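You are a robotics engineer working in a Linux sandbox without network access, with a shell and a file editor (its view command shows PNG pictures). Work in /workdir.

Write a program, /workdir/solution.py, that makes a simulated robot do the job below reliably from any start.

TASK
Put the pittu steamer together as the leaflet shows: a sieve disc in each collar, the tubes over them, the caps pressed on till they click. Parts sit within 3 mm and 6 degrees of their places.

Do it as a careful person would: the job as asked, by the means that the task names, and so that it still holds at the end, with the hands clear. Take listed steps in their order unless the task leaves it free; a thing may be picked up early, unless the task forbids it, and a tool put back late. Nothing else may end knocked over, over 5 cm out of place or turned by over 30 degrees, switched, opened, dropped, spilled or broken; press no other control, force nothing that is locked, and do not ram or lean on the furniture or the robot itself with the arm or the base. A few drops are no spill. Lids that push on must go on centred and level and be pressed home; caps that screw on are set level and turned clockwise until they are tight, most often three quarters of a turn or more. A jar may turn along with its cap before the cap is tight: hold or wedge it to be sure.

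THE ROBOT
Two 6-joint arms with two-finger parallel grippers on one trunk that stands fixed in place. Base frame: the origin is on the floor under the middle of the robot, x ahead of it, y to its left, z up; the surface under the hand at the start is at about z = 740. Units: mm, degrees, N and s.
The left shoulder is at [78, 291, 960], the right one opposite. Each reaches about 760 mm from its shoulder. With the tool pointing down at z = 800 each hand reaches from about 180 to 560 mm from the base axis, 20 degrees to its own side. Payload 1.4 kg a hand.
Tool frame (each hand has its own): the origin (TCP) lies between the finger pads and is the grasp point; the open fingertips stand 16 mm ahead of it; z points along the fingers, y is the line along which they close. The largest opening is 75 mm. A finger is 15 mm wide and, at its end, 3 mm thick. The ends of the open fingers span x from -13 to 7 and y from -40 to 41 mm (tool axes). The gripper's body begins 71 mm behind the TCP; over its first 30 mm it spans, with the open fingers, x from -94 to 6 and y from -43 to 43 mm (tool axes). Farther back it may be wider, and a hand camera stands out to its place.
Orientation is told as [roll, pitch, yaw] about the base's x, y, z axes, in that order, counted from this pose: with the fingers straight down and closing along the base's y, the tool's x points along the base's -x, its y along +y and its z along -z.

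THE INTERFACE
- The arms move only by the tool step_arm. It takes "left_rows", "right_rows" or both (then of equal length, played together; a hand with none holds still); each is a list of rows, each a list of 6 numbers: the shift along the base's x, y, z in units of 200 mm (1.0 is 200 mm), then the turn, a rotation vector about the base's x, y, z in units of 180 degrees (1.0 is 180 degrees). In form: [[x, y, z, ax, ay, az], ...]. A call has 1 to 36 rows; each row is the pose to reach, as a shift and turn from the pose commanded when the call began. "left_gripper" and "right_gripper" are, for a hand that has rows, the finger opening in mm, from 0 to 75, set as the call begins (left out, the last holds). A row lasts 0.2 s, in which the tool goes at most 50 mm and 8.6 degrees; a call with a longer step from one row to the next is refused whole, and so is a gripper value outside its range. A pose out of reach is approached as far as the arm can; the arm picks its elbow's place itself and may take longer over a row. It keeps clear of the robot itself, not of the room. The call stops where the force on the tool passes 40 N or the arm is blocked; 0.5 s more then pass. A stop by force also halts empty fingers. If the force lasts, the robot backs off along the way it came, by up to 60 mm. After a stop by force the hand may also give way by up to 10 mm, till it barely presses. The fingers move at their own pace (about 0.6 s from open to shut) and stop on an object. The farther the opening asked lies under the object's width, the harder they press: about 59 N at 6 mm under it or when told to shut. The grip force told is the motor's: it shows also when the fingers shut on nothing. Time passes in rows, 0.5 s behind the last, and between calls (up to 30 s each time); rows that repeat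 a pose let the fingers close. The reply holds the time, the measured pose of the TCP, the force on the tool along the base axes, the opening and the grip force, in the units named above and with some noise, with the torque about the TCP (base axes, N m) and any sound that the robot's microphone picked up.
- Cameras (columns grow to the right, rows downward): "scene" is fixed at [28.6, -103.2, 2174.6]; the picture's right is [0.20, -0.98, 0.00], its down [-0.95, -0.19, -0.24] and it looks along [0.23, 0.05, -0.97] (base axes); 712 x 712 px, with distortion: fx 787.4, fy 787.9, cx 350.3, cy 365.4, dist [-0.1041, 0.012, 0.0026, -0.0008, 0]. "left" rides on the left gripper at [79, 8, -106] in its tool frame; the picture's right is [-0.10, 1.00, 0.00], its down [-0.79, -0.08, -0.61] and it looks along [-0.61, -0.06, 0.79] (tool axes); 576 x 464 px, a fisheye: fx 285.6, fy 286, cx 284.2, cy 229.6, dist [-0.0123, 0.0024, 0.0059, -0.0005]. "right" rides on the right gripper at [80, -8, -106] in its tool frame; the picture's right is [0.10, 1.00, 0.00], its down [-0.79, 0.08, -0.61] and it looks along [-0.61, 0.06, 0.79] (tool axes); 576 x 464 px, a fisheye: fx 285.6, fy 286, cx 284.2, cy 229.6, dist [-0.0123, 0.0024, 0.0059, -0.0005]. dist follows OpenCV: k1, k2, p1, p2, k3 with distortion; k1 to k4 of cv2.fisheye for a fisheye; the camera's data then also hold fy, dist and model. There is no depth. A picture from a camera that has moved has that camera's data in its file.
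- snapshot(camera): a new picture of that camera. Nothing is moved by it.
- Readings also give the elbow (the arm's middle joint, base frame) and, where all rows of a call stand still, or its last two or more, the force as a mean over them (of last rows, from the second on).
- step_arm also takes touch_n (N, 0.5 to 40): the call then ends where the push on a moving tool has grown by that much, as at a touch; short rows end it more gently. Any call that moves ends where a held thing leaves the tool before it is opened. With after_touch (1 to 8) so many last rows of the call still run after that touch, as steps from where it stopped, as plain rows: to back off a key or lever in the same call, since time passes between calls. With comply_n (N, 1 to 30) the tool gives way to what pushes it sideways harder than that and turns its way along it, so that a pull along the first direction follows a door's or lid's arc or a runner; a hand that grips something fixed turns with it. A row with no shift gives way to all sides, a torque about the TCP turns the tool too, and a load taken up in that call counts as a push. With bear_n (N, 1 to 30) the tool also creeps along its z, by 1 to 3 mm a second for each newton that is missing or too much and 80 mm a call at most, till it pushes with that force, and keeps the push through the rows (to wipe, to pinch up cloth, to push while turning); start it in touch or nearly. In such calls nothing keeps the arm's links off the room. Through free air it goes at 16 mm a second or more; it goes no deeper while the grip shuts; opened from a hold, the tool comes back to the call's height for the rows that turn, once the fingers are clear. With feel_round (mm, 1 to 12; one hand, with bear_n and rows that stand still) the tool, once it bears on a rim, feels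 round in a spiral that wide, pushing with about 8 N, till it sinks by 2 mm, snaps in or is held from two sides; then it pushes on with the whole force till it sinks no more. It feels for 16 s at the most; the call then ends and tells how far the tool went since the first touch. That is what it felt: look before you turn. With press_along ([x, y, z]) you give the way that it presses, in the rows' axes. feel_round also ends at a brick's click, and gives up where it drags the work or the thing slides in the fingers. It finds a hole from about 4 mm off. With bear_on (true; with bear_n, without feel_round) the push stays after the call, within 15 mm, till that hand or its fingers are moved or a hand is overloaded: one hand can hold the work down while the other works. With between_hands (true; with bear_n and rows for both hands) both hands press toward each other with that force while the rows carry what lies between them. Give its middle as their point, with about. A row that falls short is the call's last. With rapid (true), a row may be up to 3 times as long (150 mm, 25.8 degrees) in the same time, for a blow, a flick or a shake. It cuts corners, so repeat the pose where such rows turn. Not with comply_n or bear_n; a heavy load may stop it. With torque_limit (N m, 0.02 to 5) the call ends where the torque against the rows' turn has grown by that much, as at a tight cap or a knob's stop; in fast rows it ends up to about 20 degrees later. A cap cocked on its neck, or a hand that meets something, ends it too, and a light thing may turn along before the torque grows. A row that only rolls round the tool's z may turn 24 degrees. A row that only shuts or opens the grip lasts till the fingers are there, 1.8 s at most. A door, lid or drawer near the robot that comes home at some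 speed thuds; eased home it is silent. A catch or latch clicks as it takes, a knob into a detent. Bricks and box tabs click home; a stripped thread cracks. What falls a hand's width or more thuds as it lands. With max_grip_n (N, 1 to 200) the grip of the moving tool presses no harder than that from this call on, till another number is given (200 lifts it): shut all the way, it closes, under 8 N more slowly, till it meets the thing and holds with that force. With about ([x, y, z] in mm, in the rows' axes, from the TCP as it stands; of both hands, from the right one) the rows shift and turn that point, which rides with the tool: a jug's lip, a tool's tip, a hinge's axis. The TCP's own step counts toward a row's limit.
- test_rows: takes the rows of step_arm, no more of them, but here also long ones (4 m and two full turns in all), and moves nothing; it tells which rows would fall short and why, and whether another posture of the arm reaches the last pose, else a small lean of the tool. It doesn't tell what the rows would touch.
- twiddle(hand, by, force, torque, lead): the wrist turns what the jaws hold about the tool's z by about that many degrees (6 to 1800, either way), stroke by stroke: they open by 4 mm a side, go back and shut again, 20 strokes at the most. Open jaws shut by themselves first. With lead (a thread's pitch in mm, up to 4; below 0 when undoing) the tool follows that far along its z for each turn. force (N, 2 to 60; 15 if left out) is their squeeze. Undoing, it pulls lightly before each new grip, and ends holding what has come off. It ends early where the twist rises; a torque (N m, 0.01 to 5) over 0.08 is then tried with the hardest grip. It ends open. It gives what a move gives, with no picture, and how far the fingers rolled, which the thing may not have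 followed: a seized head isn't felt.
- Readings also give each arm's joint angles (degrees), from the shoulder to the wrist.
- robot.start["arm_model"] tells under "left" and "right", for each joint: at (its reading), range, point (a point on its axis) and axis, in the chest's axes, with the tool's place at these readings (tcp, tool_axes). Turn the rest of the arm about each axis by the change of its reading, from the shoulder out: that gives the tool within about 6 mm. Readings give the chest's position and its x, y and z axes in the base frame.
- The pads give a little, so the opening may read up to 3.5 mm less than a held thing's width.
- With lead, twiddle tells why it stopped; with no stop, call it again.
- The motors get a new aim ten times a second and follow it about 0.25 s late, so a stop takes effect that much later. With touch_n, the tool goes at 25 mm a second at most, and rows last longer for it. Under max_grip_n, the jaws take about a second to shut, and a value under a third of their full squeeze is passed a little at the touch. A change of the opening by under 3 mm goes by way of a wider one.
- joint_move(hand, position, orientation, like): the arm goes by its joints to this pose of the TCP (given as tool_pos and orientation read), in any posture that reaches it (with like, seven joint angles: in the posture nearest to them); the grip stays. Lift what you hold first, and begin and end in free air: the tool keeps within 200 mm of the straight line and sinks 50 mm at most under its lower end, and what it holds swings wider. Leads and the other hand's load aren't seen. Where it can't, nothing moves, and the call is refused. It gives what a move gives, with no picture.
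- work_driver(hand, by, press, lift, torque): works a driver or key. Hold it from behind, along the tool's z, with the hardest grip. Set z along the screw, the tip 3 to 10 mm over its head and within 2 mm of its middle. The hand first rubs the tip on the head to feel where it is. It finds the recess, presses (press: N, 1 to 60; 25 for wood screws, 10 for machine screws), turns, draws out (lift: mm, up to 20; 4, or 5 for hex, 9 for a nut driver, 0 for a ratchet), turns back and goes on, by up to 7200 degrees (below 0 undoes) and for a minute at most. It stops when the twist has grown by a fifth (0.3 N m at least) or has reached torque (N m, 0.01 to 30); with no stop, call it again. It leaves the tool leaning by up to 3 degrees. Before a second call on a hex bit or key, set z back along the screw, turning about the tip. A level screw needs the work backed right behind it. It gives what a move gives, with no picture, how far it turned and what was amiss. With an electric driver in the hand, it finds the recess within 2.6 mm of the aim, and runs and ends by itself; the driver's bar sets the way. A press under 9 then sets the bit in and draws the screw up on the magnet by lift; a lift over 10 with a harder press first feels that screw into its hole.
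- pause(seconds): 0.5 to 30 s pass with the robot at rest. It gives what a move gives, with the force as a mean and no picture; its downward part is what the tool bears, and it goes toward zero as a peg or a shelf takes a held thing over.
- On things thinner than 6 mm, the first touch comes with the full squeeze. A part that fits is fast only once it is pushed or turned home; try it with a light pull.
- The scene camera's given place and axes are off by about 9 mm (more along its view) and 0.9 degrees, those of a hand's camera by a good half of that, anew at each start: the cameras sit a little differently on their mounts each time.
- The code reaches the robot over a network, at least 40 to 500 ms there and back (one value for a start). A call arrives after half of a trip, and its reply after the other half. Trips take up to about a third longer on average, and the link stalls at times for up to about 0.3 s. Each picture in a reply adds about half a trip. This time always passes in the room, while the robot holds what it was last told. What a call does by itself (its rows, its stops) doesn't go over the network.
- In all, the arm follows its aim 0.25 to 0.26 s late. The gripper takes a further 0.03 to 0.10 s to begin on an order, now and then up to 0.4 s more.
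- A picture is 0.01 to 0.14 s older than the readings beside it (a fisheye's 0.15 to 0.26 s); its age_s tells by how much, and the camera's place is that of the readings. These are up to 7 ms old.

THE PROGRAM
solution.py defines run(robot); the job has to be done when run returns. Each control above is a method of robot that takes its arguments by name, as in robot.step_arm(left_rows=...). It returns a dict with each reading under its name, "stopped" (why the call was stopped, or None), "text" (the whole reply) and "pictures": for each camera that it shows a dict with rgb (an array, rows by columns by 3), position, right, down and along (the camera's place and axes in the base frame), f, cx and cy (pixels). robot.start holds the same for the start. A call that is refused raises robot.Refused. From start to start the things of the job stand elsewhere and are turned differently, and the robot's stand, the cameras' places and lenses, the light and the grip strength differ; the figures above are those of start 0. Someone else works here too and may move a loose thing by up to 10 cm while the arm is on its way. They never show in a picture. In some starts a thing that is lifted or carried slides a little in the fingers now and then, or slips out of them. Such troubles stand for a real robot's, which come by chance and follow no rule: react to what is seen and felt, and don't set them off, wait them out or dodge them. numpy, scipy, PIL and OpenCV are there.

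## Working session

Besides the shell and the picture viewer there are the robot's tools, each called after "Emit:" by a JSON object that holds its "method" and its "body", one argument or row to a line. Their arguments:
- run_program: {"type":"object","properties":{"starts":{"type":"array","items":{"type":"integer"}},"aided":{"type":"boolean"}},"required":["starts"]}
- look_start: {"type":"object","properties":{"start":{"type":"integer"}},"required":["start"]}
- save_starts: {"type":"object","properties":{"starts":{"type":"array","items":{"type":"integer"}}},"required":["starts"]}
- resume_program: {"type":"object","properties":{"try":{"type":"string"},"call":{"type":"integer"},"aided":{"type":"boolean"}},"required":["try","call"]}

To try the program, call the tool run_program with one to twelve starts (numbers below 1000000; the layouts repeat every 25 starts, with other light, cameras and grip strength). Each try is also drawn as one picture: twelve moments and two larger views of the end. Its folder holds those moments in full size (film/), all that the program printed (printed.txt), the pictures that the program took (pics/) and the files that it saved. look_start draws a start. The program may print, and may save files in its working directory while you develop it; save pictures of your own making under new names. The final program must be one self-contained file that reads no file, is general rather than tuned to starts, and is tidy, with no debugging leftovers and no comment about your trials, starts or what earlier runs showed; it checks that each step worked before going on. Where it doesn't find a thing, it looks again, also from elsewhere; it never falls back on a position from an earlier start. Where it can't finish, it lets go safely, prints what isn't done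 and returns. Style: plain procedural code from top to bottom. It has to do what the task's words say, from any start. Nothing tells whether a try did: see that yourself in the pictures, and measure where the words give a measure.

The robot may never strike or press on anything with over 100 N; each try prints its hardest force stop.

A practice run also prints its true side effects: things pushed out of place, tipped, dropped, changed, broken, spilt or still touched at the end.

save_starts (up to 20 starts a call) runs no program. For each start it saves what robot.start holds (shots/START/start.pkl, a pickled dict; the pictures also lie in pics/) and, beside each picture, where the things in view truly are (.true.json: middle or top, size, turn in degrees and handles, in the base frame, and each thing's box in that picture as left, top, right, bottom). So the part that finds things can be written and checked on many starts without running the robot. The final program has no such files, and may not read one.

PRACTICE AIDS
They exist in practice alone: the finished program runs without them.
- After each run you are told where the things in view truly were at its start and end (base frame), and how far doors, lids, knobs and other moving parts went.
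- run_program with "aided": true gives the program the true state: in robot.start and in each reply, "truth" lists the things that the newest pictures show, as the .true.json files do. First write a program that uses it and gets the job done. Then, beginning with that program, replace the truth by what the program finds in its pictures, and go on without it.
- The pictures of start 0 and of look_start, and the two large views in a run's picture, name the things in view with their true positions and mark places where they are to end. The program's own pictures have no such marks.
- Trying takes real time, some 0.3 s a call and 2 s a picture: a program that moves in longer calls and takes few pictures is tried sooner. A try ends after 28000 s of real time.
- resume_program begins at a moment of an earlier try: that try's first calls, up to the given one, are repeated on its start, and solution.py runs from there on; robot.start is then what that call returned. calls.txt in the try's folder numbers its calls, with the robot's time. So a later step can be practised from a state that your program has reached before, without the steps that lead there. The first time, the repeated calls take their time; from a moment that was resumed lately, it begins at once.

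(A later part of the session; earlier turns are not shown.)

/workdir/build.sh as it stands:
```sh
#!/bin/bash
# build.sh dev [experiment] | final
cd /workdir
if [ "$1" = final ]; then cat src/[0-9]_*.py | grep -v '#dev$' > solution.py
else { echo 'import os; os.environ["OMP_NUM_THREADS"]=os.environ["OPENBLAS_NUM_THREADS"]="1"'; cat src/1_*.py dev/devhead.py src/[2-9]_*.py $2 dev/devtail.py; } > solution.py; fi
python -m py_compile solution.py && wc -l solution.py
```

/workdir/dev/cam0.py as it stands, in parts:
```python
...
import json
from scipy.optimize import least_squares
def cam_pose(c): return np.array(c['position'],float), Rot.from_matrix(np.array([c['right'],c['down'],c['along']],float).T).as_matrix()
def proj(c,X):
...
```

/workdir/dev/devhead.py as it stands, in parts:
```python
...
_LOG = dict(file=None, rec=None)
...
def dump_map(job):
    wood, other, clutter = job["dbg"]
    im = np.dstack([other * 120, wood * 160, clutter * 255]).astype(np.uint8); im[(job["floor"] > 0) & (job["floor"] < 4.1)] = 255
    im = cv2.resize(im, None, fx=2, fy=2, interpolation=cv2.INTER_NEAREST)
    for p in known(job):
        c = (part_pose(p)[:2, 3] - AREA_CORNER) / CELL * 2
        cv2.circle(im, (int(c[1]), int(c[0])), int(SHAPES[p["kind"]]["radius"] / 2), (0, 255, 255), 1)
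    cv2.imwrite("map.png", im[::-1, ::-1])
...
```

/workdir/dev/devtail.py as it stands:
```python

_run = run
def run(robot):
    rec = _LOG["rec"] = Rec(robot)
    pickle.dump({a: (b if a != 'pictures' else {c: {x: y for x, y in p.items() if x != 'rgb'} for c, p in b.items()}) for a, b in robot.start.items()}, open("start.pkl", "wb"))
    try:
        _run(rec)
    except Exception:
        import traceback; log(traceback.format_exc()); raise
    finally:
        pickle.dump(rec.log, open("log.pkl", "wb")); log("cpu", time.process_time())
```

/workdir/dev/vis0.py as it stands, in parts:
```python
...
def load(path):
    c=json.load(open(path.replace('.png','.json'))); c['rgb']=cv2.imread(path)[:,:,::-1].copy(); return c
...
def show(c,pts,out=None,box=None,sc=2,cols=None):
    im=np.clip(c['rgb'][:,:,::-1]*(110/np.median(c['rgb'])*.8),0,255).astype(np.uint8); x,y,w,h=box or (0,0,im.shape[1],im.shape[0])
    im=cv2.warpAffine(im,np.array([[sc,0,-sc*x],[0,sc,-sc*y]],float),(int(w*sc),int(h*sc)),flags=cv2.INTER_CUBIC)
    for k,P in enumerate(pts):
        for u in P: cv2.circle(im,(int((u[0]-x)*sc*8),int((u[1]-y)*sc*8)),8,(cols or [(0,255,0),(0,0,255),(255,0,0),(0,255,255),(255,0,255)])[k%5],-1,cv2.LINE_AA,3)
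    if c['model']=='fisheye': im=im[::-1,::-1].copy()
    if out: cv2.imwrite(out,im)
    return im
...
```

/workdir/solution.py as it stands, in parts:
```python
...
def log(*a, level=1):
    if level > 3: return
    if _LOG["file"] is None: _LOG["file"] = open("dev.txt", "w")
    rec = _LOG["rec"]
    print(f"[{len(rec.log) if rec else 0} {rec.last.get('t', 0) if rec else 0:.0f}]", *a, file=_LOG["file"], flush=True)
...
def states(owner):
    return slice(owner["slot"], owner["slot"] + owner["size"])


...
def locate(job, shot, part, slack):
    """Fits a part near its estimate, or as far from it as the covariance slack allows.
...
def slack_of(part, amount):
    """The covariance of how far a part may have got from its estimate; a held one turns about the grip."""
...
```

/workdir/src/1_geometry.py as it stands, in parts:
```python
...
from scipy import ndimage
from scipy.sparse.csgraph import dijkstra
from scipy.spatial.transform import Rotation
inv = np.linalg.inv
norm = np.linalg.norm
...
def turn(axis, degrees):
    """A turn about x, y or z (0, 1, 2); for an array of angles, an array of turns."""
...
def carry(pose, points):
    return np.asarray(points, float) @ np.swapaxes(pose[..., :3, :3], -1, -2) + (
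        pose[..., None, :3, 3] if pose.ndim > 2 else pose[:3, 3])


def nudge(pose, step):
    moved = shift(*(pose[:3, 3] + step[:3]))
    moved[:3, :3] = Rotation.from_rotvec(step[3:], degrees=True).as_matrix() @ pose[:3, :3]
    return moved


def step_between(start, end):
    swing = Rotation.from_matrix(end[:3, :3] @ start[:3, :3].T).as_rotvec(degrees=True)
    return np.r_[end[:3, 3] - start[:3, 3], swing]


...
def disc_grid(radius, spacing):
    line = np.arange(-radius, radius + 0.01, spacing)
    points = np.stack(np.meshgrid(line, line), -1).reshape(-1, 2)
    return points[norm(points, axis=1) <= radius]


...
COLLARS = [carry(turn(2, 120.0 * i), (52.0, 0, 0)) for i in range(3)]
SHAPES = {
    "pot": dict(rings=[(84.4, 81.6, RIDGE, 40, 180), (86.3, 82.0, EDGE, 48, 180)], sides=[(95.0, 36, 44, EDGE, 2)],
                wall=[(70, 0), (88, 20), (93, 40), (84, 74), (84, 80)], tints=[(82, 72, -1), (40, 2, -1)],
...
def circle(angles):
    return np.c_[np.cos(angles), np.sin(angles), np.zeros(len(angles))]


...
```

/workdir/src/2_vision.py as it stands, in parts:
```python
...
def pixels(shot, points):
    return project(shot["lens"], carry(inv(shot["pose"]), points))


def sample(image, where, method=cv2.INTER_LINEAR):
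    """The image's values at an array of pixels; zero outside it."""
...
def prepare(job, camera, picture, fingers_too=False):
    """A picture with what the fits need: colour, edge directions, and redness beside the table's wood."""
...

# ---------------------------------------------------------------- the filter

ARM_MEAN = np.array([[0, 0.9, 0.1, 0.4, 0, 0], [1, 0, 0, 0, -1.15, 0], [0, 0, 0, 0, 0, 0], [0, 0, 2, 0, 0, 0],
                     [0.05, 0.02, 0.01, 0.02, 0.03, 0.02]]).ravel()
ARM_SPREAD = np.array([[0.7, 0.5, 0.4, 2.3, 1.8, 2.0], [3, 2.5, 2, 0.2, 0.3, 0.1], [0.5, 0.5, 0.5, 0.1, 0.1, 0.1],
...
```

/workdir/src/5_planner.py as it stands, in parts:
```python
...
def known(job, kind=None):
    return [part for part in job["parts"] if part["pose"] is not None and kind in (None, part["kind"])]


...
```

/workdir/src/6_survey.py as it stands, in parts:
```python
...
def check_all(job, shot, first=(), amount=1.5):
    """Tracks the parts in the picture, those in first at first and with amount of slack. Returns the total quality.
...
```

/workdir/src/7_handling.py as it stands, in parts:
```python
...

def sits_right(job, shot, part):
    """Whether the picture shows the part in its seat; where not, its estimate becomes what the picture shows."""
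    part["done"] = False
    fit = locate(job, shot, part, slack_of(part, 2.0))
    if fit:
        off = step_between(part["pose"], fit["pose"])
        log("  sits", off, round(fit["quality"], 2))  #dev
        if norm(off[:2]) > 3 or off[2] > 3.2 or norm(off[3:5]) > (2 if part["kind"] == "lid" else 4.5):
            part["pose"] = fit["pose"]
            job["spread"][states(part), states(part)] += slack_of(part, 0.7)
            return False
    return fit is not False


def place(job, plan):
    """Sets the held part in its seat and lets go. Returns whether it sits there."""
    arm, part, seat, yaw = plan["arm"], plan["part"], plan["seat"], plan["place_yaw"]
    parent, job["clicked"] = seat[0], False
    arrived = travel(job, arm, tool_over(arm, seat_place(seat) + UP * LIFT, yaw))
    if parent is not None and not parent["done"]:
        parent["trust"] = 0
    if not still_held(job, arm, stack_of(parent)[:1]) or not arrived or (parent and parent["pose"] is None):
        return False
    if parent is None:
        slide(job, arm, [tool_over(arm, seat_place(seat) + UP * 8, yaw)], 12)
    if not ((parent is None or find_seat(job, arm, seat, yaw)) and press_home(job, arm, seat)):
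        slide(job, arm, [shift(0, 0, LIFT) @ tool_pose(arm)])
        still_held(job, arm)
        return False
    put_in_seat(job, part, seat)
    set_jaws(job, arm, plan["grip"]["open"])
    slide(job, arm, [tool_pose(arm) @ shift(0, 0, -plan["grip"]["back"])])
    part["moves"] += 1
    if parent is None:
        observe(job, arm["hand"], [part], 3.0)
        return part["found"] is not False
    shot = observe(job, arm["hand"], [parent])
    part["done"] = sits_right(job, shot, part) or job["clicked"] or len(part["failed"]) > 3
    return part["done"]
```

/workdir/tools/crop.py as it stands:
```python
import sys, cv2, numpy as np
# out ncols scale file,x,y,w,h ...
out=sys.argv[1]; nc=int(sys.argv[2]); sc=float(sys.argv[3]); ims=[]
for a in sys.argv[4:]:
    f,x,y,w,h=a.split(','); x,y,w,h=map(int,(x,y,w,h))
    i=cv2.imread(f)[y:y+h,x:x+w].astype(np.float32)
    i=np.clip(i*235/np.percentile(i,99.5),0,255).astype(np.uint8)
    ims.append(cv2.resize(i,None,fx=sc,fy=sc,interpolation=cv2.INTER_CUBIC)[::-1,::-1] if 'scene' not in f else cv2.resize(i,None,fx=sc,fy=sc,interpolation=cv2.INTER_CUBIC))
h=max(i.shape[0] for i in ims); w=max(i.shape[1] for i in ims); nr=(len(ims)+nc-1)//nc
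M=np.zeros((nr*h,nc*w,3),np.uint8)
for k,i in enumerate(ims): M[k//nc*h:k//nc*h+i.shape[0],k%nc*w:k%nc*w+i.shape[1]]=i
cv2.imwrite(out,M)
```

View /workdir/view/a.png

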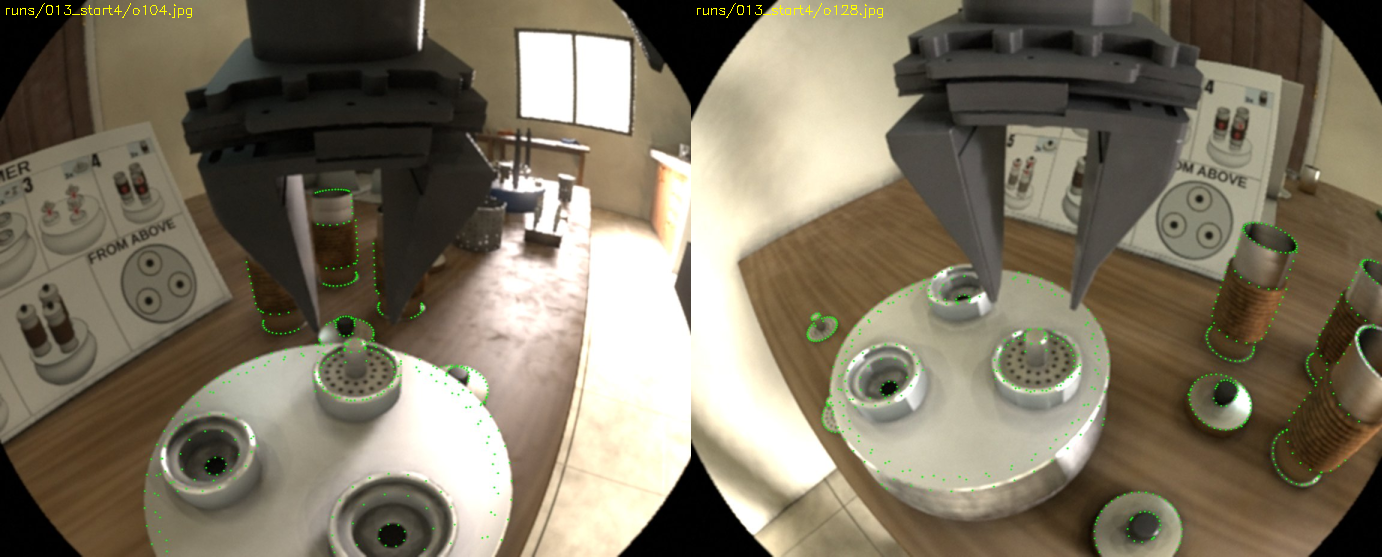

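```bash
cd /workdir && ls runs/013_start4/pics/*.png | sed -n 28,50p | tr '\n' ' '; python tools/crop.py view/a.png 2 7 runs/013_start4/pics/100_left.png,230,100,100,100 runs/013_start4/pics/123_right.png,240,100,100,100; cat dev/lib.py
```

```text
runs/013_start4/pics/084_left.png runs/013_start4/pics/087_left.png runs/013_start4/pics/089_left.png runs/013_start4/pics/100_left.png runs/013_start4/pics/103_scene.png runs/013_start4/pics/105_left.png runs/013_start4/pics/108_left.png runs/013_start4/pics/111_left.png runs/013_start4/pics/115_left.png runs/013_start4/pics/117_left.png runs/013_start4/pics/127_left.png runs/013_start4/pics/131_scene.png runs/013_start4/pics/133_right.png runs/013_start4/pics/135_right.png runs/013_start4/pics/139_right.png runs/013_start4/pics/141_right.png runs/013_start4/pics/143_right.png runs/013_start4/pics/154_right.png runs/013_start4/pics/157_scene.png runs/013_start4/pics/159_left.png runs/013_start4/pics/161_left.png runs/013_start4/pics/165_left.png runs/013_start4/pics/167_left.png import pickle,types,time,sys,json,glob,os
os.environ['OMP_NUM_THREADS']='1'; os.environ['OPENBLAS_NUM_THREADS']='1'
for _f in sorted(glob.glob('/workdir/src/[0-9]_*.py')): exec(compile(open(_f).read(),_f,'exec'))
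np.set_printoptions(precision=2,suppress=True,linewidth=200); cv2.setNumThreads(1)
from vis0 import show,tile,load
KIND={'steamer pot':'pot','three-collar lid':'lid','sieve disc':'disc','steaming tube':'tube','tube cap':'cap'}
def start_of(s): return pickle.load(open(f'/workdir/shots/{s}/start.pkl','rb'))
def things_of(s):
    out={}
    for k in (s%25,s%25+25):
        for f in glob.glob(f'/workdir/shots/{k}/pics/*.true.json'):
            for t in json.load(open(f))['things']: out[(t['name'],*t['centre'])]=t
        if k==s%25 and s<25: break
    return list(out.values())[ WARN:0@0.084] global loadsave.cpp:275 findDecoder imread_('runs/013_start4/pics/123_right.png'): can't open/read file: check file path/integrity
Traceback (most recent call last):
  File "/workdir/tools/crop.py", line 6, in <module>
    i=cv2.imread(f)[y:y+h,x:x+w].astype(np.float32)
      ~~~~~~~~~~~~~^^^^^^^^^^^^^
TypeError: 'NoneType' object is not subscriptable
```

```bash
cd /workdir && mkdir -p versions && cp solution.py versions/v013.py && df -h /workdir | tail -1 && cat > dev/play.py <<'EOF'
"""Replays a recorded run with the very code that made it, and stores the job's state before each picture."""
import sys, os, pickle, glob, copy
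import numpy as np
from PIL import Image
run_name = sys.argv[1]; d = f'/workdir/runs/{run_name}'
G = {}; exec(compile(open(f'/workdir/versions/v{run_name[:3]}.py').read(), 'v', 'exec'), G)
L = pickle.load(open(d + '/log.pkl', 'rb')); st = pickle.load(open(d + '/start.pkl', 'rb'))
for c, p in st['pictures'].items(): p['rgb'] = np.array(Image.open(f'{d}/pics/000_{c}.png').convert('RGB'))
files = sorted([f for f in glob.glob(d + '/pics/*.png') if not os.path.basename(f).startswith('000')], key=lambda f: int(os.path.basename(f).split('_')[0]))
files = dict(zip([i for i, (n, k, r) in enumerate(L) if n == 'snapshot'], files))
class Refused(Exception): pass
class Fake:
    start = st; Refused = Refused; i = 0
    def __getattr__(s, n):
        def f(**k):
            name, kk, r = L[Fake.i]; assert name == n, (Fake.i, name, n)
            if n == 'snapshot':
                c = k['camera']; r = dict(r, pictures={c: dict(r['pictures'][c], rgb=np.array(Image.open(files[Fake.i]).convert('RGB')))})
            Fake.i += 1
            return r
        return f
out = f'/tmp/replay/{run_name}'; os.makedirs(out, exist_ok=True); os.chdir(out)
_observe = G['observe']; states = []
def observe(job, camera, first=(), amount=1.5):
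    i = Fake.i
    state, first2 = copy.deepcopy(({k: v for k, v in job.items() if k not in ('robot', 'room', 'floor', 'dbg')}, list(first)))
    for arm in state['arms'].values(): arm.pop('reply', None)
    states.append(dict(i=i + 1, job=state, first=first2, amount=amount, camera=camera, caller=sys._getframe(1).f_code.co_name, line=sys._getframe(1).f_lineno,
                       file=files[i], picture=L[i][2]['pictures'][camera], truth=L[i][2].get('truth')))
    return _observe(job, camera, first, amount)
G['observe'] = observe; G['overlay'] = lambda *a: None
try: G['run'](Fake())
finally: pickle.dump(states, open(d + '/states.pkl', 'wb'))
EOF
(for s in 4 6 14; do python dev/play.py 013_start$s; done) > /tmp/p1.txt 2>&1 &
(for s in 22 12; do python dev/play.py 013_start$s; done) > /tmp/p2.txt 2>&1; wait; cat /tmp/p1.txt /tmp/p2.txt | tail -20; ls -la runs/013_*/states.pkl
```

```text
/dev/vda        252G  2.3G   79G   3% /
The steamer is put together.
The steamer is put together.
The steamer is put together.
The steamer is put together.
The steamer is put together.
-rw-r--r-- 1 agent agent 19043722 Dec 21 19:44 runs/013_start12/states.pkl
-rw-r--r-- 1 agent agent 13872188 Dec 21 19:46 runs/013_start14/states.pkl
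-rw-r--r-- 1 agent agent 20210322 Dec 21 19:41 runs/013_start22/states.pkl
-rw-r--r-- 1 agent agent 22736392 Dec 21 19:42 runs/013_start4/states.pkl
-rw-r--r-- 1 agent agent 21838989 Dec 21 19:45 runs/013_start6/states.pkl
```

```bash
cd /workdir && cat > dev/st.py <<'EOF'
import lib
from lib import *
from PIL import Image
VERB=[0]; np.set_printoptions(precision=2,suppress=True,linewidth=220)
def log(*a,level=1):
    if level<=VERB[0]: print(*a)
lib.log=log; lib.report=lambda *a: None
def states_of(run):
    for s in pickle.load(open(f'/workdir/runs/{run}/states.pkl','rb')):
        s['run']=run; yield s
def shot_of(s):
    rgb=np.array(Image.open(s['file']).convert('RGB'))
    shot=prepare(s['job'],s['camera'],dict(s['picture'],rgb=rgb)); shot['rgb']=rgb
    return shot
def rectified(shot,pose,z,half=28,res=0.2):
    line=np.arange(-half,half,res); X,Y=np.meshgrid(line,line[::-1])
    eye=carry(inv(pose),shot['pose'][:3,3]); T=pose@turn(2,np.degrees(np.arctan2(eye[1],eye[0]))+90)
    im=sample(shot['rgb'].astype(np.float32),pixels(shot,carry(T,np.dstack([X,Y,X*0+z]).reshape(-1,3)).reshape(*X.shape,3)),cv2.INTER_CUBIC)
    return np.clip(im[:,:,::-1]*240/np.percentile(im,99),0,255).astype(np.uint8)
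def mosaic(ims,nc,name):
    h=max(i.shape[0] for i in ims); w=max(i.shape[1] for i in ims); nr=(len(ims)+nc-1)//nc
    M=np.zeros((nr*h,nc*w,3),np.uint8)
    for k,i in enumerate(ims): M[k//nc*h:k//nc*h+i.shape[0],k%nc*w:k%nc*w+i.shape[1]]=i
    cv2.imwrite(name,M)
EOF
cat > dev/s1.py <<'EOF'
from st import *
ims=[]
for run in ('013_start4','013_start6','013_start14','013_start22','013_start12'):
    n=0
    for s in states_of(run):
        job=s['job']
        if s['caller']=='place' and s['first'] and s['first'][0]['kind']=='lid' and not known(job,'tube')[0]['done']:
            arm=job['arms'][s['camera']]; part=arm['plan']['part']
            if part['kind']!='disc': continue
            n+=1
            if n>3: break
            shot=shot_of(s); check_all(job,shot,s['first'])
            im=rectified(shot,part['pose'],1.7)
            for r in (20.8,):
                cv2.circle(im,(140,140),int(r*5),(0,255,0),1)
            ims.append(im)
mosaic(ims,5,'/workdir/view/a.png')
EOF
cd dev && python s1.py
```

```text
(no output)
```

View /workdir/view/a.png

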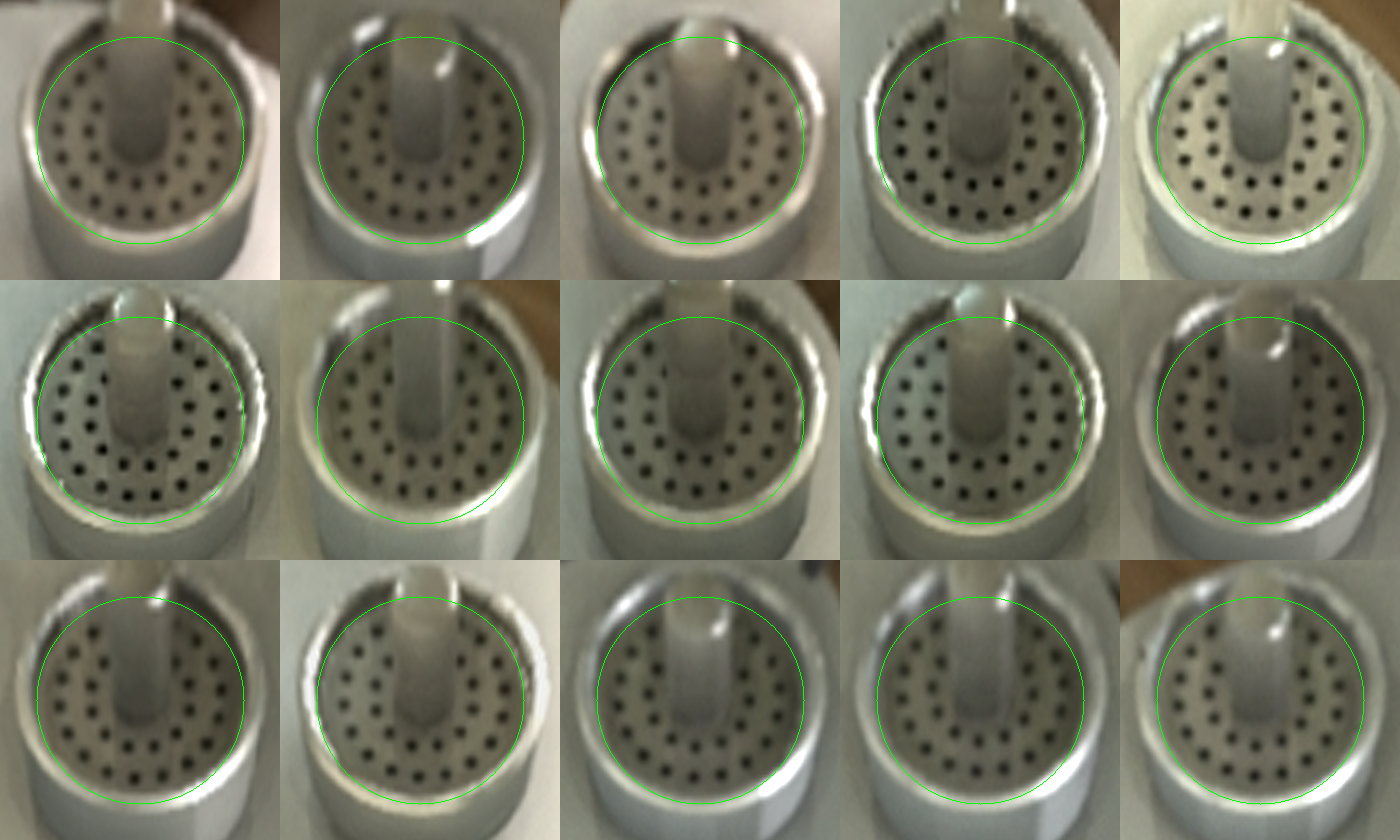

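```bash
cd /workdir && sed -n '/PLAN tube \[ 804/,/PLAN cap \[ 577/p' runs/013_start22/dev.txt | grep -v -E "glide|route" | cut -c1-260; sed -n '/PLAN cap \[ 517/,$p' runs/013_start4/dev.txt | grep -v -E "glide|route|line" | cut -c1-160; python - <<'EOF'
import pickle
L=pickle.load(open('/workdir/runs/013_start22/log.pkl','rb'))
for i in range(390,400):
    n,k,r=L[i]
    print(i+1,n,{a:(len(b) if isinstance(b,list) else b) for a,b in k.items()},r.get('right_tool_pos'),r.get('right_gripper_width'),r.get('right_grip_force'),r.get('heard'),r.get('stopped'))
EOF
```

```text
[386 992] PLAN tube [ 804. -386.] -> [415. -39. 824.] right lean 82 yaws -7 -4 cost 47 25
[389 1003]   look r tube q0.65 s3 (-3 -9 1 t0)
[391 1011]   look r tube q0.69 s8 (-2 -9 1 t0)
[391 1011]   settle 0 [ 0.18 -1.05  3.  ] 0.68
[392 1013]   settle 1 [ 1.8  -1.45  6.49] 0.55
[393 1015]   settle 2 [1.1  0.81 2.99] 0.4
[394 1018]   settle 3 [-1.67  0.95 -3.8 ] 0.44
[395 1020]   settle 4 [-1.57  0.98 -3.98] 0.58
[396 1021]   settle 5 [-0.04 -0.01  1.35] 0.19
[397 1024]   gripped 53.1 [-0.14  0.06 -1.41 -0.1   0.1   0.09]
[398 1026] STOPPED stopped in row 11 (right hand): the held thing left the tool; the commanded pose is now the measured one t: 1026.4
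left_tool_pos: [231.2, 340.4, 1054.8]
left_orientation: [1.4, -17.0, 10.3]
left_ft_force: [-1.0, -0.1, 0.6]
left_wrist_torque: [-0.01, -0.01, -0.02]
left_gripper_width: 30.3
left_grip_force: 0.0
left_joint angles: [-12.1, -23.7, 0.0, 105.1, 81.5, 90.9, -1.7]
left_elbow: [-25.3, 283.2, 1199
[399 1027]   LOST from the hand tube 0.0
[399 1027] FAILED tube
[402 1038]   look s 
[402 1038] found scene tube [ 802. -390.] 0.54
[402 1038] PLAN tube [ 801. -390.] -> [415. -39. 824.] right lean 75 yaws -7 -4 cost 51 23
[404 1049]   look r tube q0.72 s1 (-2 -9 0 t0)
[406 1057]   look r tube q0.70 s4 (-2 -9 1 t0)
[406 1057]   settle 0 [ 0.71 -0.49  3.17] 0.41
[407 1060]   settle 1 [-0.25 -1.27  0.87] 0.16
[408 1062]   gripped 52.8 [ 0.15  1.36 -1.05 -0.07 -0.09  0.03]
[410 1065]   look r tube* q0.64 s0 t0.4 (-2 -9 0 t1)
[413 1082]   look r tube* q0.73 s37 t0.9 (1 -6 2 t2) | lid ?
[415 1086]   look r tube* q0.69 s17 t1.1 (-1 -5 1 t3) | lid ?
[415 1086]   line 0 [ 0.75 -0.14] gap 10.9 tilt 0.53 0.39
[416 1089]   line 1 [-1.43 -1.58] gap 13.6 tilt 0.1 0.34
[417 1091]   line 2 [1.45 2.51] gap 10.1 tilt 0.88 0.37
[418 1093]   line 3 [0.73 1.24] gap 11.1 tilt 0.64 0.38
[419 1095]   line 4 [-0.98 -0.9 ] gap 13.5 tilt 0.13 0.38
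[420 1097]   line 5 [-0.65 -0.48] gap 13.0 tilt 0.28 0.44
[421 1099]   line 6 [-0.15 -0.26] gap 12.6 tilt 0.39 0.44
[422 1103]   tapped [0. 0.] [ 2.14  1.01 16.96]
[424 1105]   look r tube* q0.62 s2 t1.3 (-1 -5 1 t3) | lid ?
[424 1105]   line 0 [-1.76 -1.32] gap 8.0 tilt 0.55 0.58
[425 1108]   line 1 [1.28 0.77] gap 3.9 tilt 0.77 0.57
[426 1110]   line 2 [-1.92 -0.98] gap 7.9 tilt 0.55 0.6
[427 1112]   line 3 [0.4  0.02] gap 4.2 tilt 0.6 0.55
[428 1116]   tapped [0. 0.] [-1.59 -1.84  6.6 ]
[430 1120]   pushed 5 [-2.42  0.64 -0.58] False
[434 1128]   look r lid ?
[434 1128]   sits [ 2.03  0.04  0.24 -0.09 -1.41 -0.01] 0.71
[437 1139]   look s 
[437 1139] PLAN cap [ 577. -380.] -> [483. -99. 939.] right lean 26 yaws -9 25 cost 10 2
[485 1159] PLAN cap [ 517. -195.] -> [350. -21. 938.] right lean 52 yaws 53 44 cost 50 10
[487 1166]   look r cap q0.49 s2 (1 -2 1 t0)
[489 1171]   look r cap q0.44 s8 (1 -2 1 t0)
[489 1171]   settle 0 [0.29 1.94 1.94] 0.55
[490 1173]   settle 1 [-1.71 -0.23 -0.56] 0.7
[491 1175]   settle 2 [ 0.88 -0.06  0.86] 0.32
[492 1176]   gripped 18.5 [-0.75  0.23 -0.75  0.01  0.    0.33]
[494 1179]   look r cap* MISSED q0.12 s8 t0.3 (2 -2 1 t0)
[495 1179]   look r cap* MISSED q0.20 s8 t0.3 (2 -2 1 t0)
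[498 1193]   look r cap* MISSED q0.24 s8 t0.6 (1 -0 2 t1) | tube q0.78 s2 (1 -1 -0 t0)
[499 1193]   look r cap* MISSED q0.06 s8 t0.6 (1 -0 2 t1) | tube q0.77 s1 (1 -1 -0 t0)
[501 1197]   look r cap* MISSED q0.26 s8 t0.1 (2 0 1 t1) | tube q0.70 s1 (1 -1 -0 t0)
[502 1197]   look r cap* q0.32 s60 t11.0 (-1 -6 0 t1) | tube q0.61 s1 (1 -1 -0 t0)
[506 1209]   tapped [0. 0.] [ 3.44  2.57 12.66]
[508 1211]   look r cap* MISSED q0.12 s60 t2.3 (-2 -6 -0 t14) | tube q0.80 s4 (1 -1 -0 t0)
[509 1211]   look r cap* q0.38 s51 t5.7 (-2 -2 -2 t14) | tube q0.79 s3 (1 -1 -0 t0) | cap MISSED q0.27 s0 (1 -1 1 t0)
[513 1222]   tapped [0. 0.] [ 2.72  3.54 10.23]
[515 1224]   look r cap* q0.40 s2 t2.3 (1 -1 -2 t10) | tube q0.78 s2 (1 -1 -0 t0) | cap MISSED q0.28 s0 (1 -2 1 t0) | cap MISSED q0.24 s8 (2 -1 0 t0)
[517 1230]   tapped [1.2 0. ] [ 4.67  3.47 11.09]
[519 1232]   look r cap* q0.42 s1 t2.0 (1 -1 -2 t9) | tube q0.77 s1 (1 -1 -0 t0) | cap MISSED q0.16 s8 (2 -1 0 t0)
[524 1244]   tapped [-0.97  0.71] [-0.93  1.1   9.39]
[526 1246]   look r cap* q0.50 s1 t1.5 (2 -1 -3 t7) | tube q0.82 s1 (1 -1 -0 t0) | cap MISSED q0.28 s8 (2 -1 0 t0)
[528 1253]   tapped [ 0.37 -1.14] [-0.41 -1.26  0.64]
[530 1256]   pushed 6 [-1.96 -1.61 -3.28] False
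[531 1258]   pushed 10 [-4.08 -2.28 -5.74] False
[532 1260]   pushed 14 [-6.31 -3.37 -8.37] True
[536 1266]   look r tube q0.81 s1 (1 -1 -0 t0) | cap MISSED q0.30 s1 (1 -1 1 t0) | cap MISSED q0.22 s8 (2 -1 0 t0)
[536 1266]   sits [ 1.68 -1.08  1.15 -3.81 -2.54  0.  ] 0.49
[538 1274]   look s 
[538 1274] cpu 151.802308545
391 snapshot {'camera': 'right'} None None None None None
392 step_arm {'right_rows': 6} [798.6, -379.3, 856.5] 75.0 0.1 None None
393 step_arm {'right_rows': 6} [799.2, -382.9, 860.5] 75.0 0.1 None None
394 step_arm {'right_rows': 6} [801.7, -383.0, 867.0] 75.0 0.0 None None
395 step_arm {'right_rows': 6} [801.5, -383.0, 867.0] 75.0 0.0 None None
396 step_arm {'right_rows': 6} [800.1, -382.0, 861.6] 75.0 0.0 None None
397 step_arm {'right_rows': 4, 'right_gripper': 0.0} [799.9, -382.1, 861.5] 53.1 54.9 None None
398 step_arm {'right_rows': 11} [799.8, -381.5, 910.9] 0.0 41.8 None stopped in row 11 (right hand): the held thing left the tool; the commanded pose is now the measured one
399 joint_move {'hand': 'right', 'position': 3, 'orientation': 3, 'like': 7} [800.0, -381.0, 913.3] 0.0 42.7 None None
400 step_arm {'right_rows': 36} [259.7, -338.6, 1059.2] 0.0 42.2 None None
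```

```bash
cd /workdir && python - <<'EOF'
import re
p='src/2_vision.py'; s=open(p).read()
s=s.replace('''

# ---------------------------------------------------------------- the filter
''','''

def fit_sieve(shot, pose):
    """Fits a disc to the two rings of its holes. Returns its pose, or None where they do not show."""
    line, eye = np.arange(-26, 26.1, 0.25), shot["pose"][:3, 3]
    face = carry(pose, np.dstack([*np.meshgrid(line, line), np.full((len(line), len(line)), SIEVE_FACE)]))
    light = sample(shot["colour"][..., 0], pixels(shot, face), cv2.INTER_CUBIC)
    xx, yy, xy = (ndimage.gaussian_filter(light, 4, order) for order in ((2, 0), (0, 2), (1, 1)))
    dip = (xx + yy) / 2 - np.hypot((xx - yy) / 2, xy)
    dip *= dip == ndimage.maximum_filter(dip, 13)
    holes = face[dip > 0.4 * np.sort(dip, None)[-12]]

    def misfit(step):
        back = inv(nudge(pose, np.r_[step, 0]))
        start, rays = carry(back, eye), (holes - eye) @ back[:3, :3].T
        out = norm(start[:2] + rays[:, :2] * (SIEVE_FACE - start[2]) / rays[:, 2:], axis=1)
        return out - np.where(out < np.mean(SIEVE_RINGS), *SIEVE_RINGS)

    centre = max(disc_grid(8, 0.7), key=lambda offset: (abs(misfit(np.r_[offset, 0, 0, 0])) < 0.7).sum())
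    fit = least_squares(misfit, np.r_[centre, 0, 0, 0], loss="cauchy", f_scale=0.25)
    log("  sieve", fit.x, (abs(fit.fun) < 0.35).sum(), "of", len(holes), np.median(abs(fit.fun)).round(2))  #dev
    return nudge(pose, np.r_[fit.x, 0]) if (abs(fit.fun) < 0.35).sum() >= max(14, len(holes) / 2) else None


# ---------------------------------------------------------------- the filter
''',1)
open(p,'w').write(s)
p='src/1_geometry.py'; s=open(p).read()
s=s.replace("from scipy.sparse.csgraph","from scipy.optimize import least_squares\nfrom scipy.sparse.csgraph")
s=s.replace("SHAPES = {\n","SIEVE_FACE, SIEVE_RINGS = 1.7, (9.8, 16.2)\nSHAPES = {\n")
open(p,'w').write(s)
EOF
cat > dev/s2.py <<'EOF'
from st import *
VERB[0]=1
for run in ('013_start4','013_start6','013_start14','013_start22','013_start12'):
    for s in states_of(run):
        job=s['job']
        if s['caller']=='place' and s['first'] and s['first'][0]['kind']=='lid' and not known(job,'tube')[0]['done']:
            arm=job['arms'][s['camera']]; part=arm['plan']['part']
            if part['kind']!='disc': continue
            shot=shot_of(s); check_all(job,shot,s['first'])
            t=time.time(); print(run,s['i'],arm['plan']['lean'],end=' '); p=fit_sieve(shot,part['pose'])
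            if p is None: print('   NONE')
print(time.time()-t)
EOF
cd dev && python s2.py
```

```text
013_start4 104 26   sieve [0.23 0.06 0.84 0.17 0.11] 24 of 32 0.2
013_start4 128 18   sieve [ 0.97 -0.31  0.14 -0.33  0.29] 22 of 28 0.17
013_start4 151 18   sieve [-0.04 -0.65 -0.71  0.01  0.28] 22 of 34 0.19
013_start4 174 18   sieve [ 1.05  1.54 -0.6   0.25  0.68] 22 of 33 0.31
013_start4 199 26   sieve [ 1.26  0.55 -0.   -0.67  0.29] 22 of 38 0.26
013_start4 223 10   sieve [ 0.12  0.26 -0.43 -0.38 -0.3 ] 21 of 33 0.15
013_start4 244 33   sieve [ 0.47  0.42  0.29 -0.45  0.  ] 20 of 33 0.14
013_start4 266 33   sieve [-0.37 -0.15 -0.01  0.29  0.06] 24 of 34 0.22
013_start4 289 18   sieve [-0.17 -0.73 -0.36 -0.34  0.33] 22 of 34 0.19
013_start4 312 18   sieve [ 0.55  0.51  0.06 -0.62  0.19] 21 of 32 0.16
013_start4 334 26   sieve [ 0.33  0.46  0.83 -0.79  0.76] 21 of 33 0.25
013_start4 363 26   sieve [ 0.09 -0.66  0.07  0.35  0.12] 24 of 33 0.18
013_start6 92 26   sieve [ 0.9  -1.02 -0.5  -0.08 -0.34] 22 of 30 0.21
013_start6 115 26   sieve [ 1.55  1.19 -0.69 -0.05 -0.17] 19 of 28 0.12
013_start6 141 18   sieve [ 0.76 -0.6  -0.44 -0.2   0.36] 21 of 33 0.25
013_start6 166 18   sieve [ 1.02  0.29 -0.46  0.2  -0.14] 20 of 27 0.17
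013_start6 192 18   sieve [ 1.2   0.82 -0.3   0.06 -0.07] 23 of 27 0.18
013_start6 219 26   sieve [ 1.07  1.24 -0.32 -0.03  0.04] 22 of 28 0.14
013_start6 243 33   sieve [ 1.51  1.44 -0.59 -0.23  0.45] 22 of 26 0.17
013_start6 269 33   sieve [0.91 0.07 0.1  0.36 0.12] 22 of 33 0.28
013_start6 292 39   sieve [ 1.19 -0.79  0.19  0.38  0.1 ] 21 of 38 0.23
013_start6 320 18   sieve [ 1.18  0.59 -0.35  0.1  -0.48] 23 of 27 0.11
013_start6 344 26   sieve [ 1.53 -1.08  0.06  0.27  0.46] 22 of 34 0.23
013_start6 368 26   sieve [ 1.32  0.73  0.01 -0.22  0.27] 20 of 26 0.12
013_start6 390 10   sieve [ 0.28  0.19  0.17 -0.43  0.02] 21 of 28 0.16
013_start14 105 33   sieve [ 1.4   0.   -0.01  0.18  0.14] 22 of 33 0.13
013_start14 129 26   sieve [ 1.29 -0.86  0.12  0.42  0.5 ] 22 of 36 0.26
013_start14 154 18   sieve [ 1.12 -0.88 -0.61 -0.05  0.44] 20 of 34 0.24
013_start14 175 26   sieve [ 2.05 -0.65 -0.99 -0.27  0.05] 23 of 34 0.15
013_start22 108 18   sieve [ 0.44  0.42 -0.34  0.03 -0.48] 24 of 27 0.14
013_start22 129 26   sieve [-0.07 -0.02  0.21 -0.31 -0.34] 22 of 29 0.17
013_start22 155 18   sieve [ 0.04 -1.22 -0.53 -0.89 -0.29] 24 of 34 0.19
013_start22 185 26   sieve [ 1.67  1.47 -0.83  0.27  0.66] 20 of 29 0.13
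013_start22 209 26   sieve [ 1.11 -0.45 -0.11  0.69  0.07] 21 of 31 0.15
013_start22 235 39   sieve [ 0.19 -0.54  0.4   0.74  0.42] 19 of 31 0.24
013_start22 265 18   sieve [ 1.3   0.73 -0.28 -0.27  0.07] 21 of 27 0.16
013_start22 290 18   sieve [ 1.22 -1.19 -0.49  0.08  0.01] 22 of 36 0.25
013_start22 315 26   sieve [ 0.96 -1.24 -0.35  0.19  0.04] 22 of 34 0.2
013_start22 336 26   sieve [ 1.22  0.25  0.25 -0.08  0.56] 25 of 26 0.15
013_start12 69 18   sieve [ 0.87  0.75 -0.68  0.31 -0.59] 22 of 29 0.18
013_start12 90 26   sieve [ 1.53  0.38  0.09 -0.06  0.28] 22 of 33 0.21
013_start12 117 18   sieve [ 0.54  0.82 -0.35 -0.05  0.78] 23 of 30 0.2
013_start12 153 26   sieve [ 1.85  0.99 -0.46 -0.2   0.05] 21 of 32 0.23
013_start12 180 26   sieve [ 1.14 -0.59  0.02  0.14  0.06] 22 of 32 0.19
013_start12 208 18   sieve [ 0.67  0.74 -0.08  0.09 -0.7 ] 21 of 29 0.21
013_start12 234 26   sieve [ 1.76 -0.7  -0.52  0.05 -0.13] 21 of 29 0.15
013_start12 268 26   sieve [ 1.14  0.91 -0.03 -0.34  0.49] 21 of 31 0.21
013_start12 305 10   sieve [ 0.71  1.94 -0.76  2.82 -4.43] 21 of 42 0.35
013_start12 328 33   sieve [ 1.59 -1.64 -0.75  0.19 -0.29] 23 of 36 0.21
0.07986950874328613
```

```bash
cd /workdir && python - <<'EOF'
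p='src/2_vision.py'; s=open(p).read()
s=s.replace('''    centre = max(disc_grid(8, 0.7), key=lambda offset: (abs(misfit(np.r_[offset, 0, 0, 0])) < 0.7).sum())
    fit = least_squares(misfit, np.r_[centre, 0, 0, 0], loss="cauchy", f_scale=0.25)
''','''    centre = max(disc_grid(8, 0.7), key=lambda offset: np.exp(-misfit(np.r_[offset, 0, 0, 0]) ** 2).sum())
    fit = min((least_squares(misfit, np.r_[centre, 0, tilt], loss="arctan", f_scale=0.4) for tilt in disc_grid(6, 6)),
              key=lambda trial: trial.cost)
''').replace("dip > 0.4 *","dip > 0.5 *")
open(p,'w').write(s)
p='src/1_geometry.py'; s=open(p).read()
s=s.replace("(9.8, 16.2)","(9.9, 16.1)")
open(p,'w').write(s)
EOF
cat > dev/s2.py <<'EOF'
from st import *
rng=np.random.default_rng(0); R=[];Q=[]
for run in ('013_start4','013_start6','013_start14','013_start22','013_start12'):
    for s in states_of(run):
        job=s['job']
        if s['caller']=='place' and s['first'] and s['first'][0]['kind']=='lid' and not known(job,'tube')[0]['done']:
            arm=job['arms'][s['camera']]; part=arm['plan']['part']
            if part['kind']!='disc': continue
            shot=shot_of(s); check_all(job,shot,s['first'])
            t=time.time(); p=fit_sieve(shot,part['pose']); t=time.time()-t
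            a=rng.uniform(0,7); p2=fit_sieve(shot,nudge(part['pose'],np.r_[3*np.cos(a),3*np.sin(a),-2.5,-8*np.sin(a),8*np.cos(a),0]))
            if p is None or p2 is None: print(run,s['i'],p is None,p2 is None); continue
            R.append(step_between(part['pose'],p)); Q.append(step_between(part['pose'],p2))
for X in (np.array(R),np.array(Q)): print(len(X),X.mean(0),X.std(0),abs(X).max(0),np.sort(norm(X[:,3:5],axis=1))[-5:])
print(t)
EOF
cd dev && python s2.py
```

```text
49 [ 0.4   0.03  0.48 -0.02  0.09 -0.  ] [0.55 0.52 0.36 0.35 0.36 0.  ] [1.39 1.39 1.54 1.   0.94 0.  ] [0.7  0.79 0.87 1.16 1.38]
49 [ 0.29 -0.03  0.63 -0.04  0.19 -0.  ] [0.59 0.47 0.42 0.34 0.33 0.03] [1.34 1.24 1.82 1.04 0.89 0.08] [0.76 0.8  0.87 1.11 1.37]
0.20711946487426758
```

```bash
cd /workdir && python - <<'EOF'
p='src/7_handling.py'; s=open(p).read()
old=s[s.index("def sits_right"):s.index("def place(")]
new='''def sits_right(job, shot, part):
    """Whether the picture shows the part in its seat; where not, its estimate becomes what the picture shows."""
    part["done"] = False
    pose = fit_sieve(shot, part["pose"]) if part["kind"] == "disc" else None
    if pose is None:
        fit = locate(job, shot, part, slack_of(part, 2.0))
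        if not fit:
            return fit is None
        pose = fit["pose"]
    off = step_between(part["pose"], pose)
    log("  sits", off)  #dev
    if norm(off[:2]) < 3 and off[2] < 3 and norm(off[3:5]) < (2 if part["kind"] == "lid" else 4):
        return True
    part["pose"] = pose
    job["spread"][states(part), states(part)] += slack_of(part, 0.7)
    return False


'''
s=s.replace(old,new); open(p,'w').write(s)
p='dev/devtail.py'; s=open(p).read()
s=s.replace('''_run = run
''','''import copy, sys
_observe = observe; _STATES = []
def observe(job, camera, first=(), amount=1.5):
    state, first2 = copy.deepcopy(({k: v for k, v in job.items() if k not in ('robot', 'room', 'floor', 'dbg')}, list(first)))
    for arm in state['arms'].values(): arm.pop('reply', None)
    rec = _LOG["rec"]
    shot = _observe(job, camera, first, amount)
    with open("states.pks", "ab") as f:
        pickle.dump(dict(i=len(rec.log), job=state, first=first2, amount=amount, camera=camera, caller=sys._getframe(1).f_code.co_name, line=sys._getframe(1).f_lineno,
                     n=sum(e[0] == 'snapshot' for e in rec.log) - 1, picture=rec.log[-1][2]['pictures'][camera], truth=rec.truth), f)
    return shot
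_run = run
''')
open(p,'w').write(s)
p='dev/devhead.py'; s=open(p).read()
s=s.replace('''    wood, other, clutter = job["dbg"]
''','''    wood, other, clutter = job["dbg"]
    np.savez_compressed("maps.npz", room=job["room"], floor=job["floor"])
''')
open(p,'w').write(s)
p='dev/st.py'; s=open(p).read()
s=s.replace('''def states_of(run):
''','''def states_of(run):
    d=f'/workdir/runs/{run}'
    if os.path.exists(d+'/states.pks'):
        files=sorted([f for f in glob.glob(d+'/pics/*.png') if not os.path.basename(f).startswith('000')],key=lambda f:int(os.path.basename(f).split('_')[0]))
        maps=dict(np.load(d+'/maps.npz'))
        with open(d+'/states.pks','rb') as f:
            while True:
                try: s=pickle.load(f)
                except EOFError: return
                s['run']=run; s['file']=files[s['n']]; s['job'].update(maps); yield s
''')
open(p,'w').write(s)
EOF
cat > tools/sum.sh <<'EOF'
#!/bin/bash
# sum.sh NNN : short digest of a batch
for d in /workdir/runs/$1_*; do echo "== $(basename $d) taps $(grep -c tapped $d/dev.txt) plans $(grep -c PLAN $d/dev.txt) snaps $(grep -c 'pushed.*True' $d/dev.txt) $(tail -1 $d/dev.txt)"; grep -E "FAILED|LOST|STOPPED|refused|none|Error|\* MISSED" $d/dev.txt | cut -c1-130 | head -${2:-12}; done
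EOF
chmod +x tools/sum.sh; ./build.sh dev && cp solution.py versions/v014.py
```

```text
1720 solution.py
```

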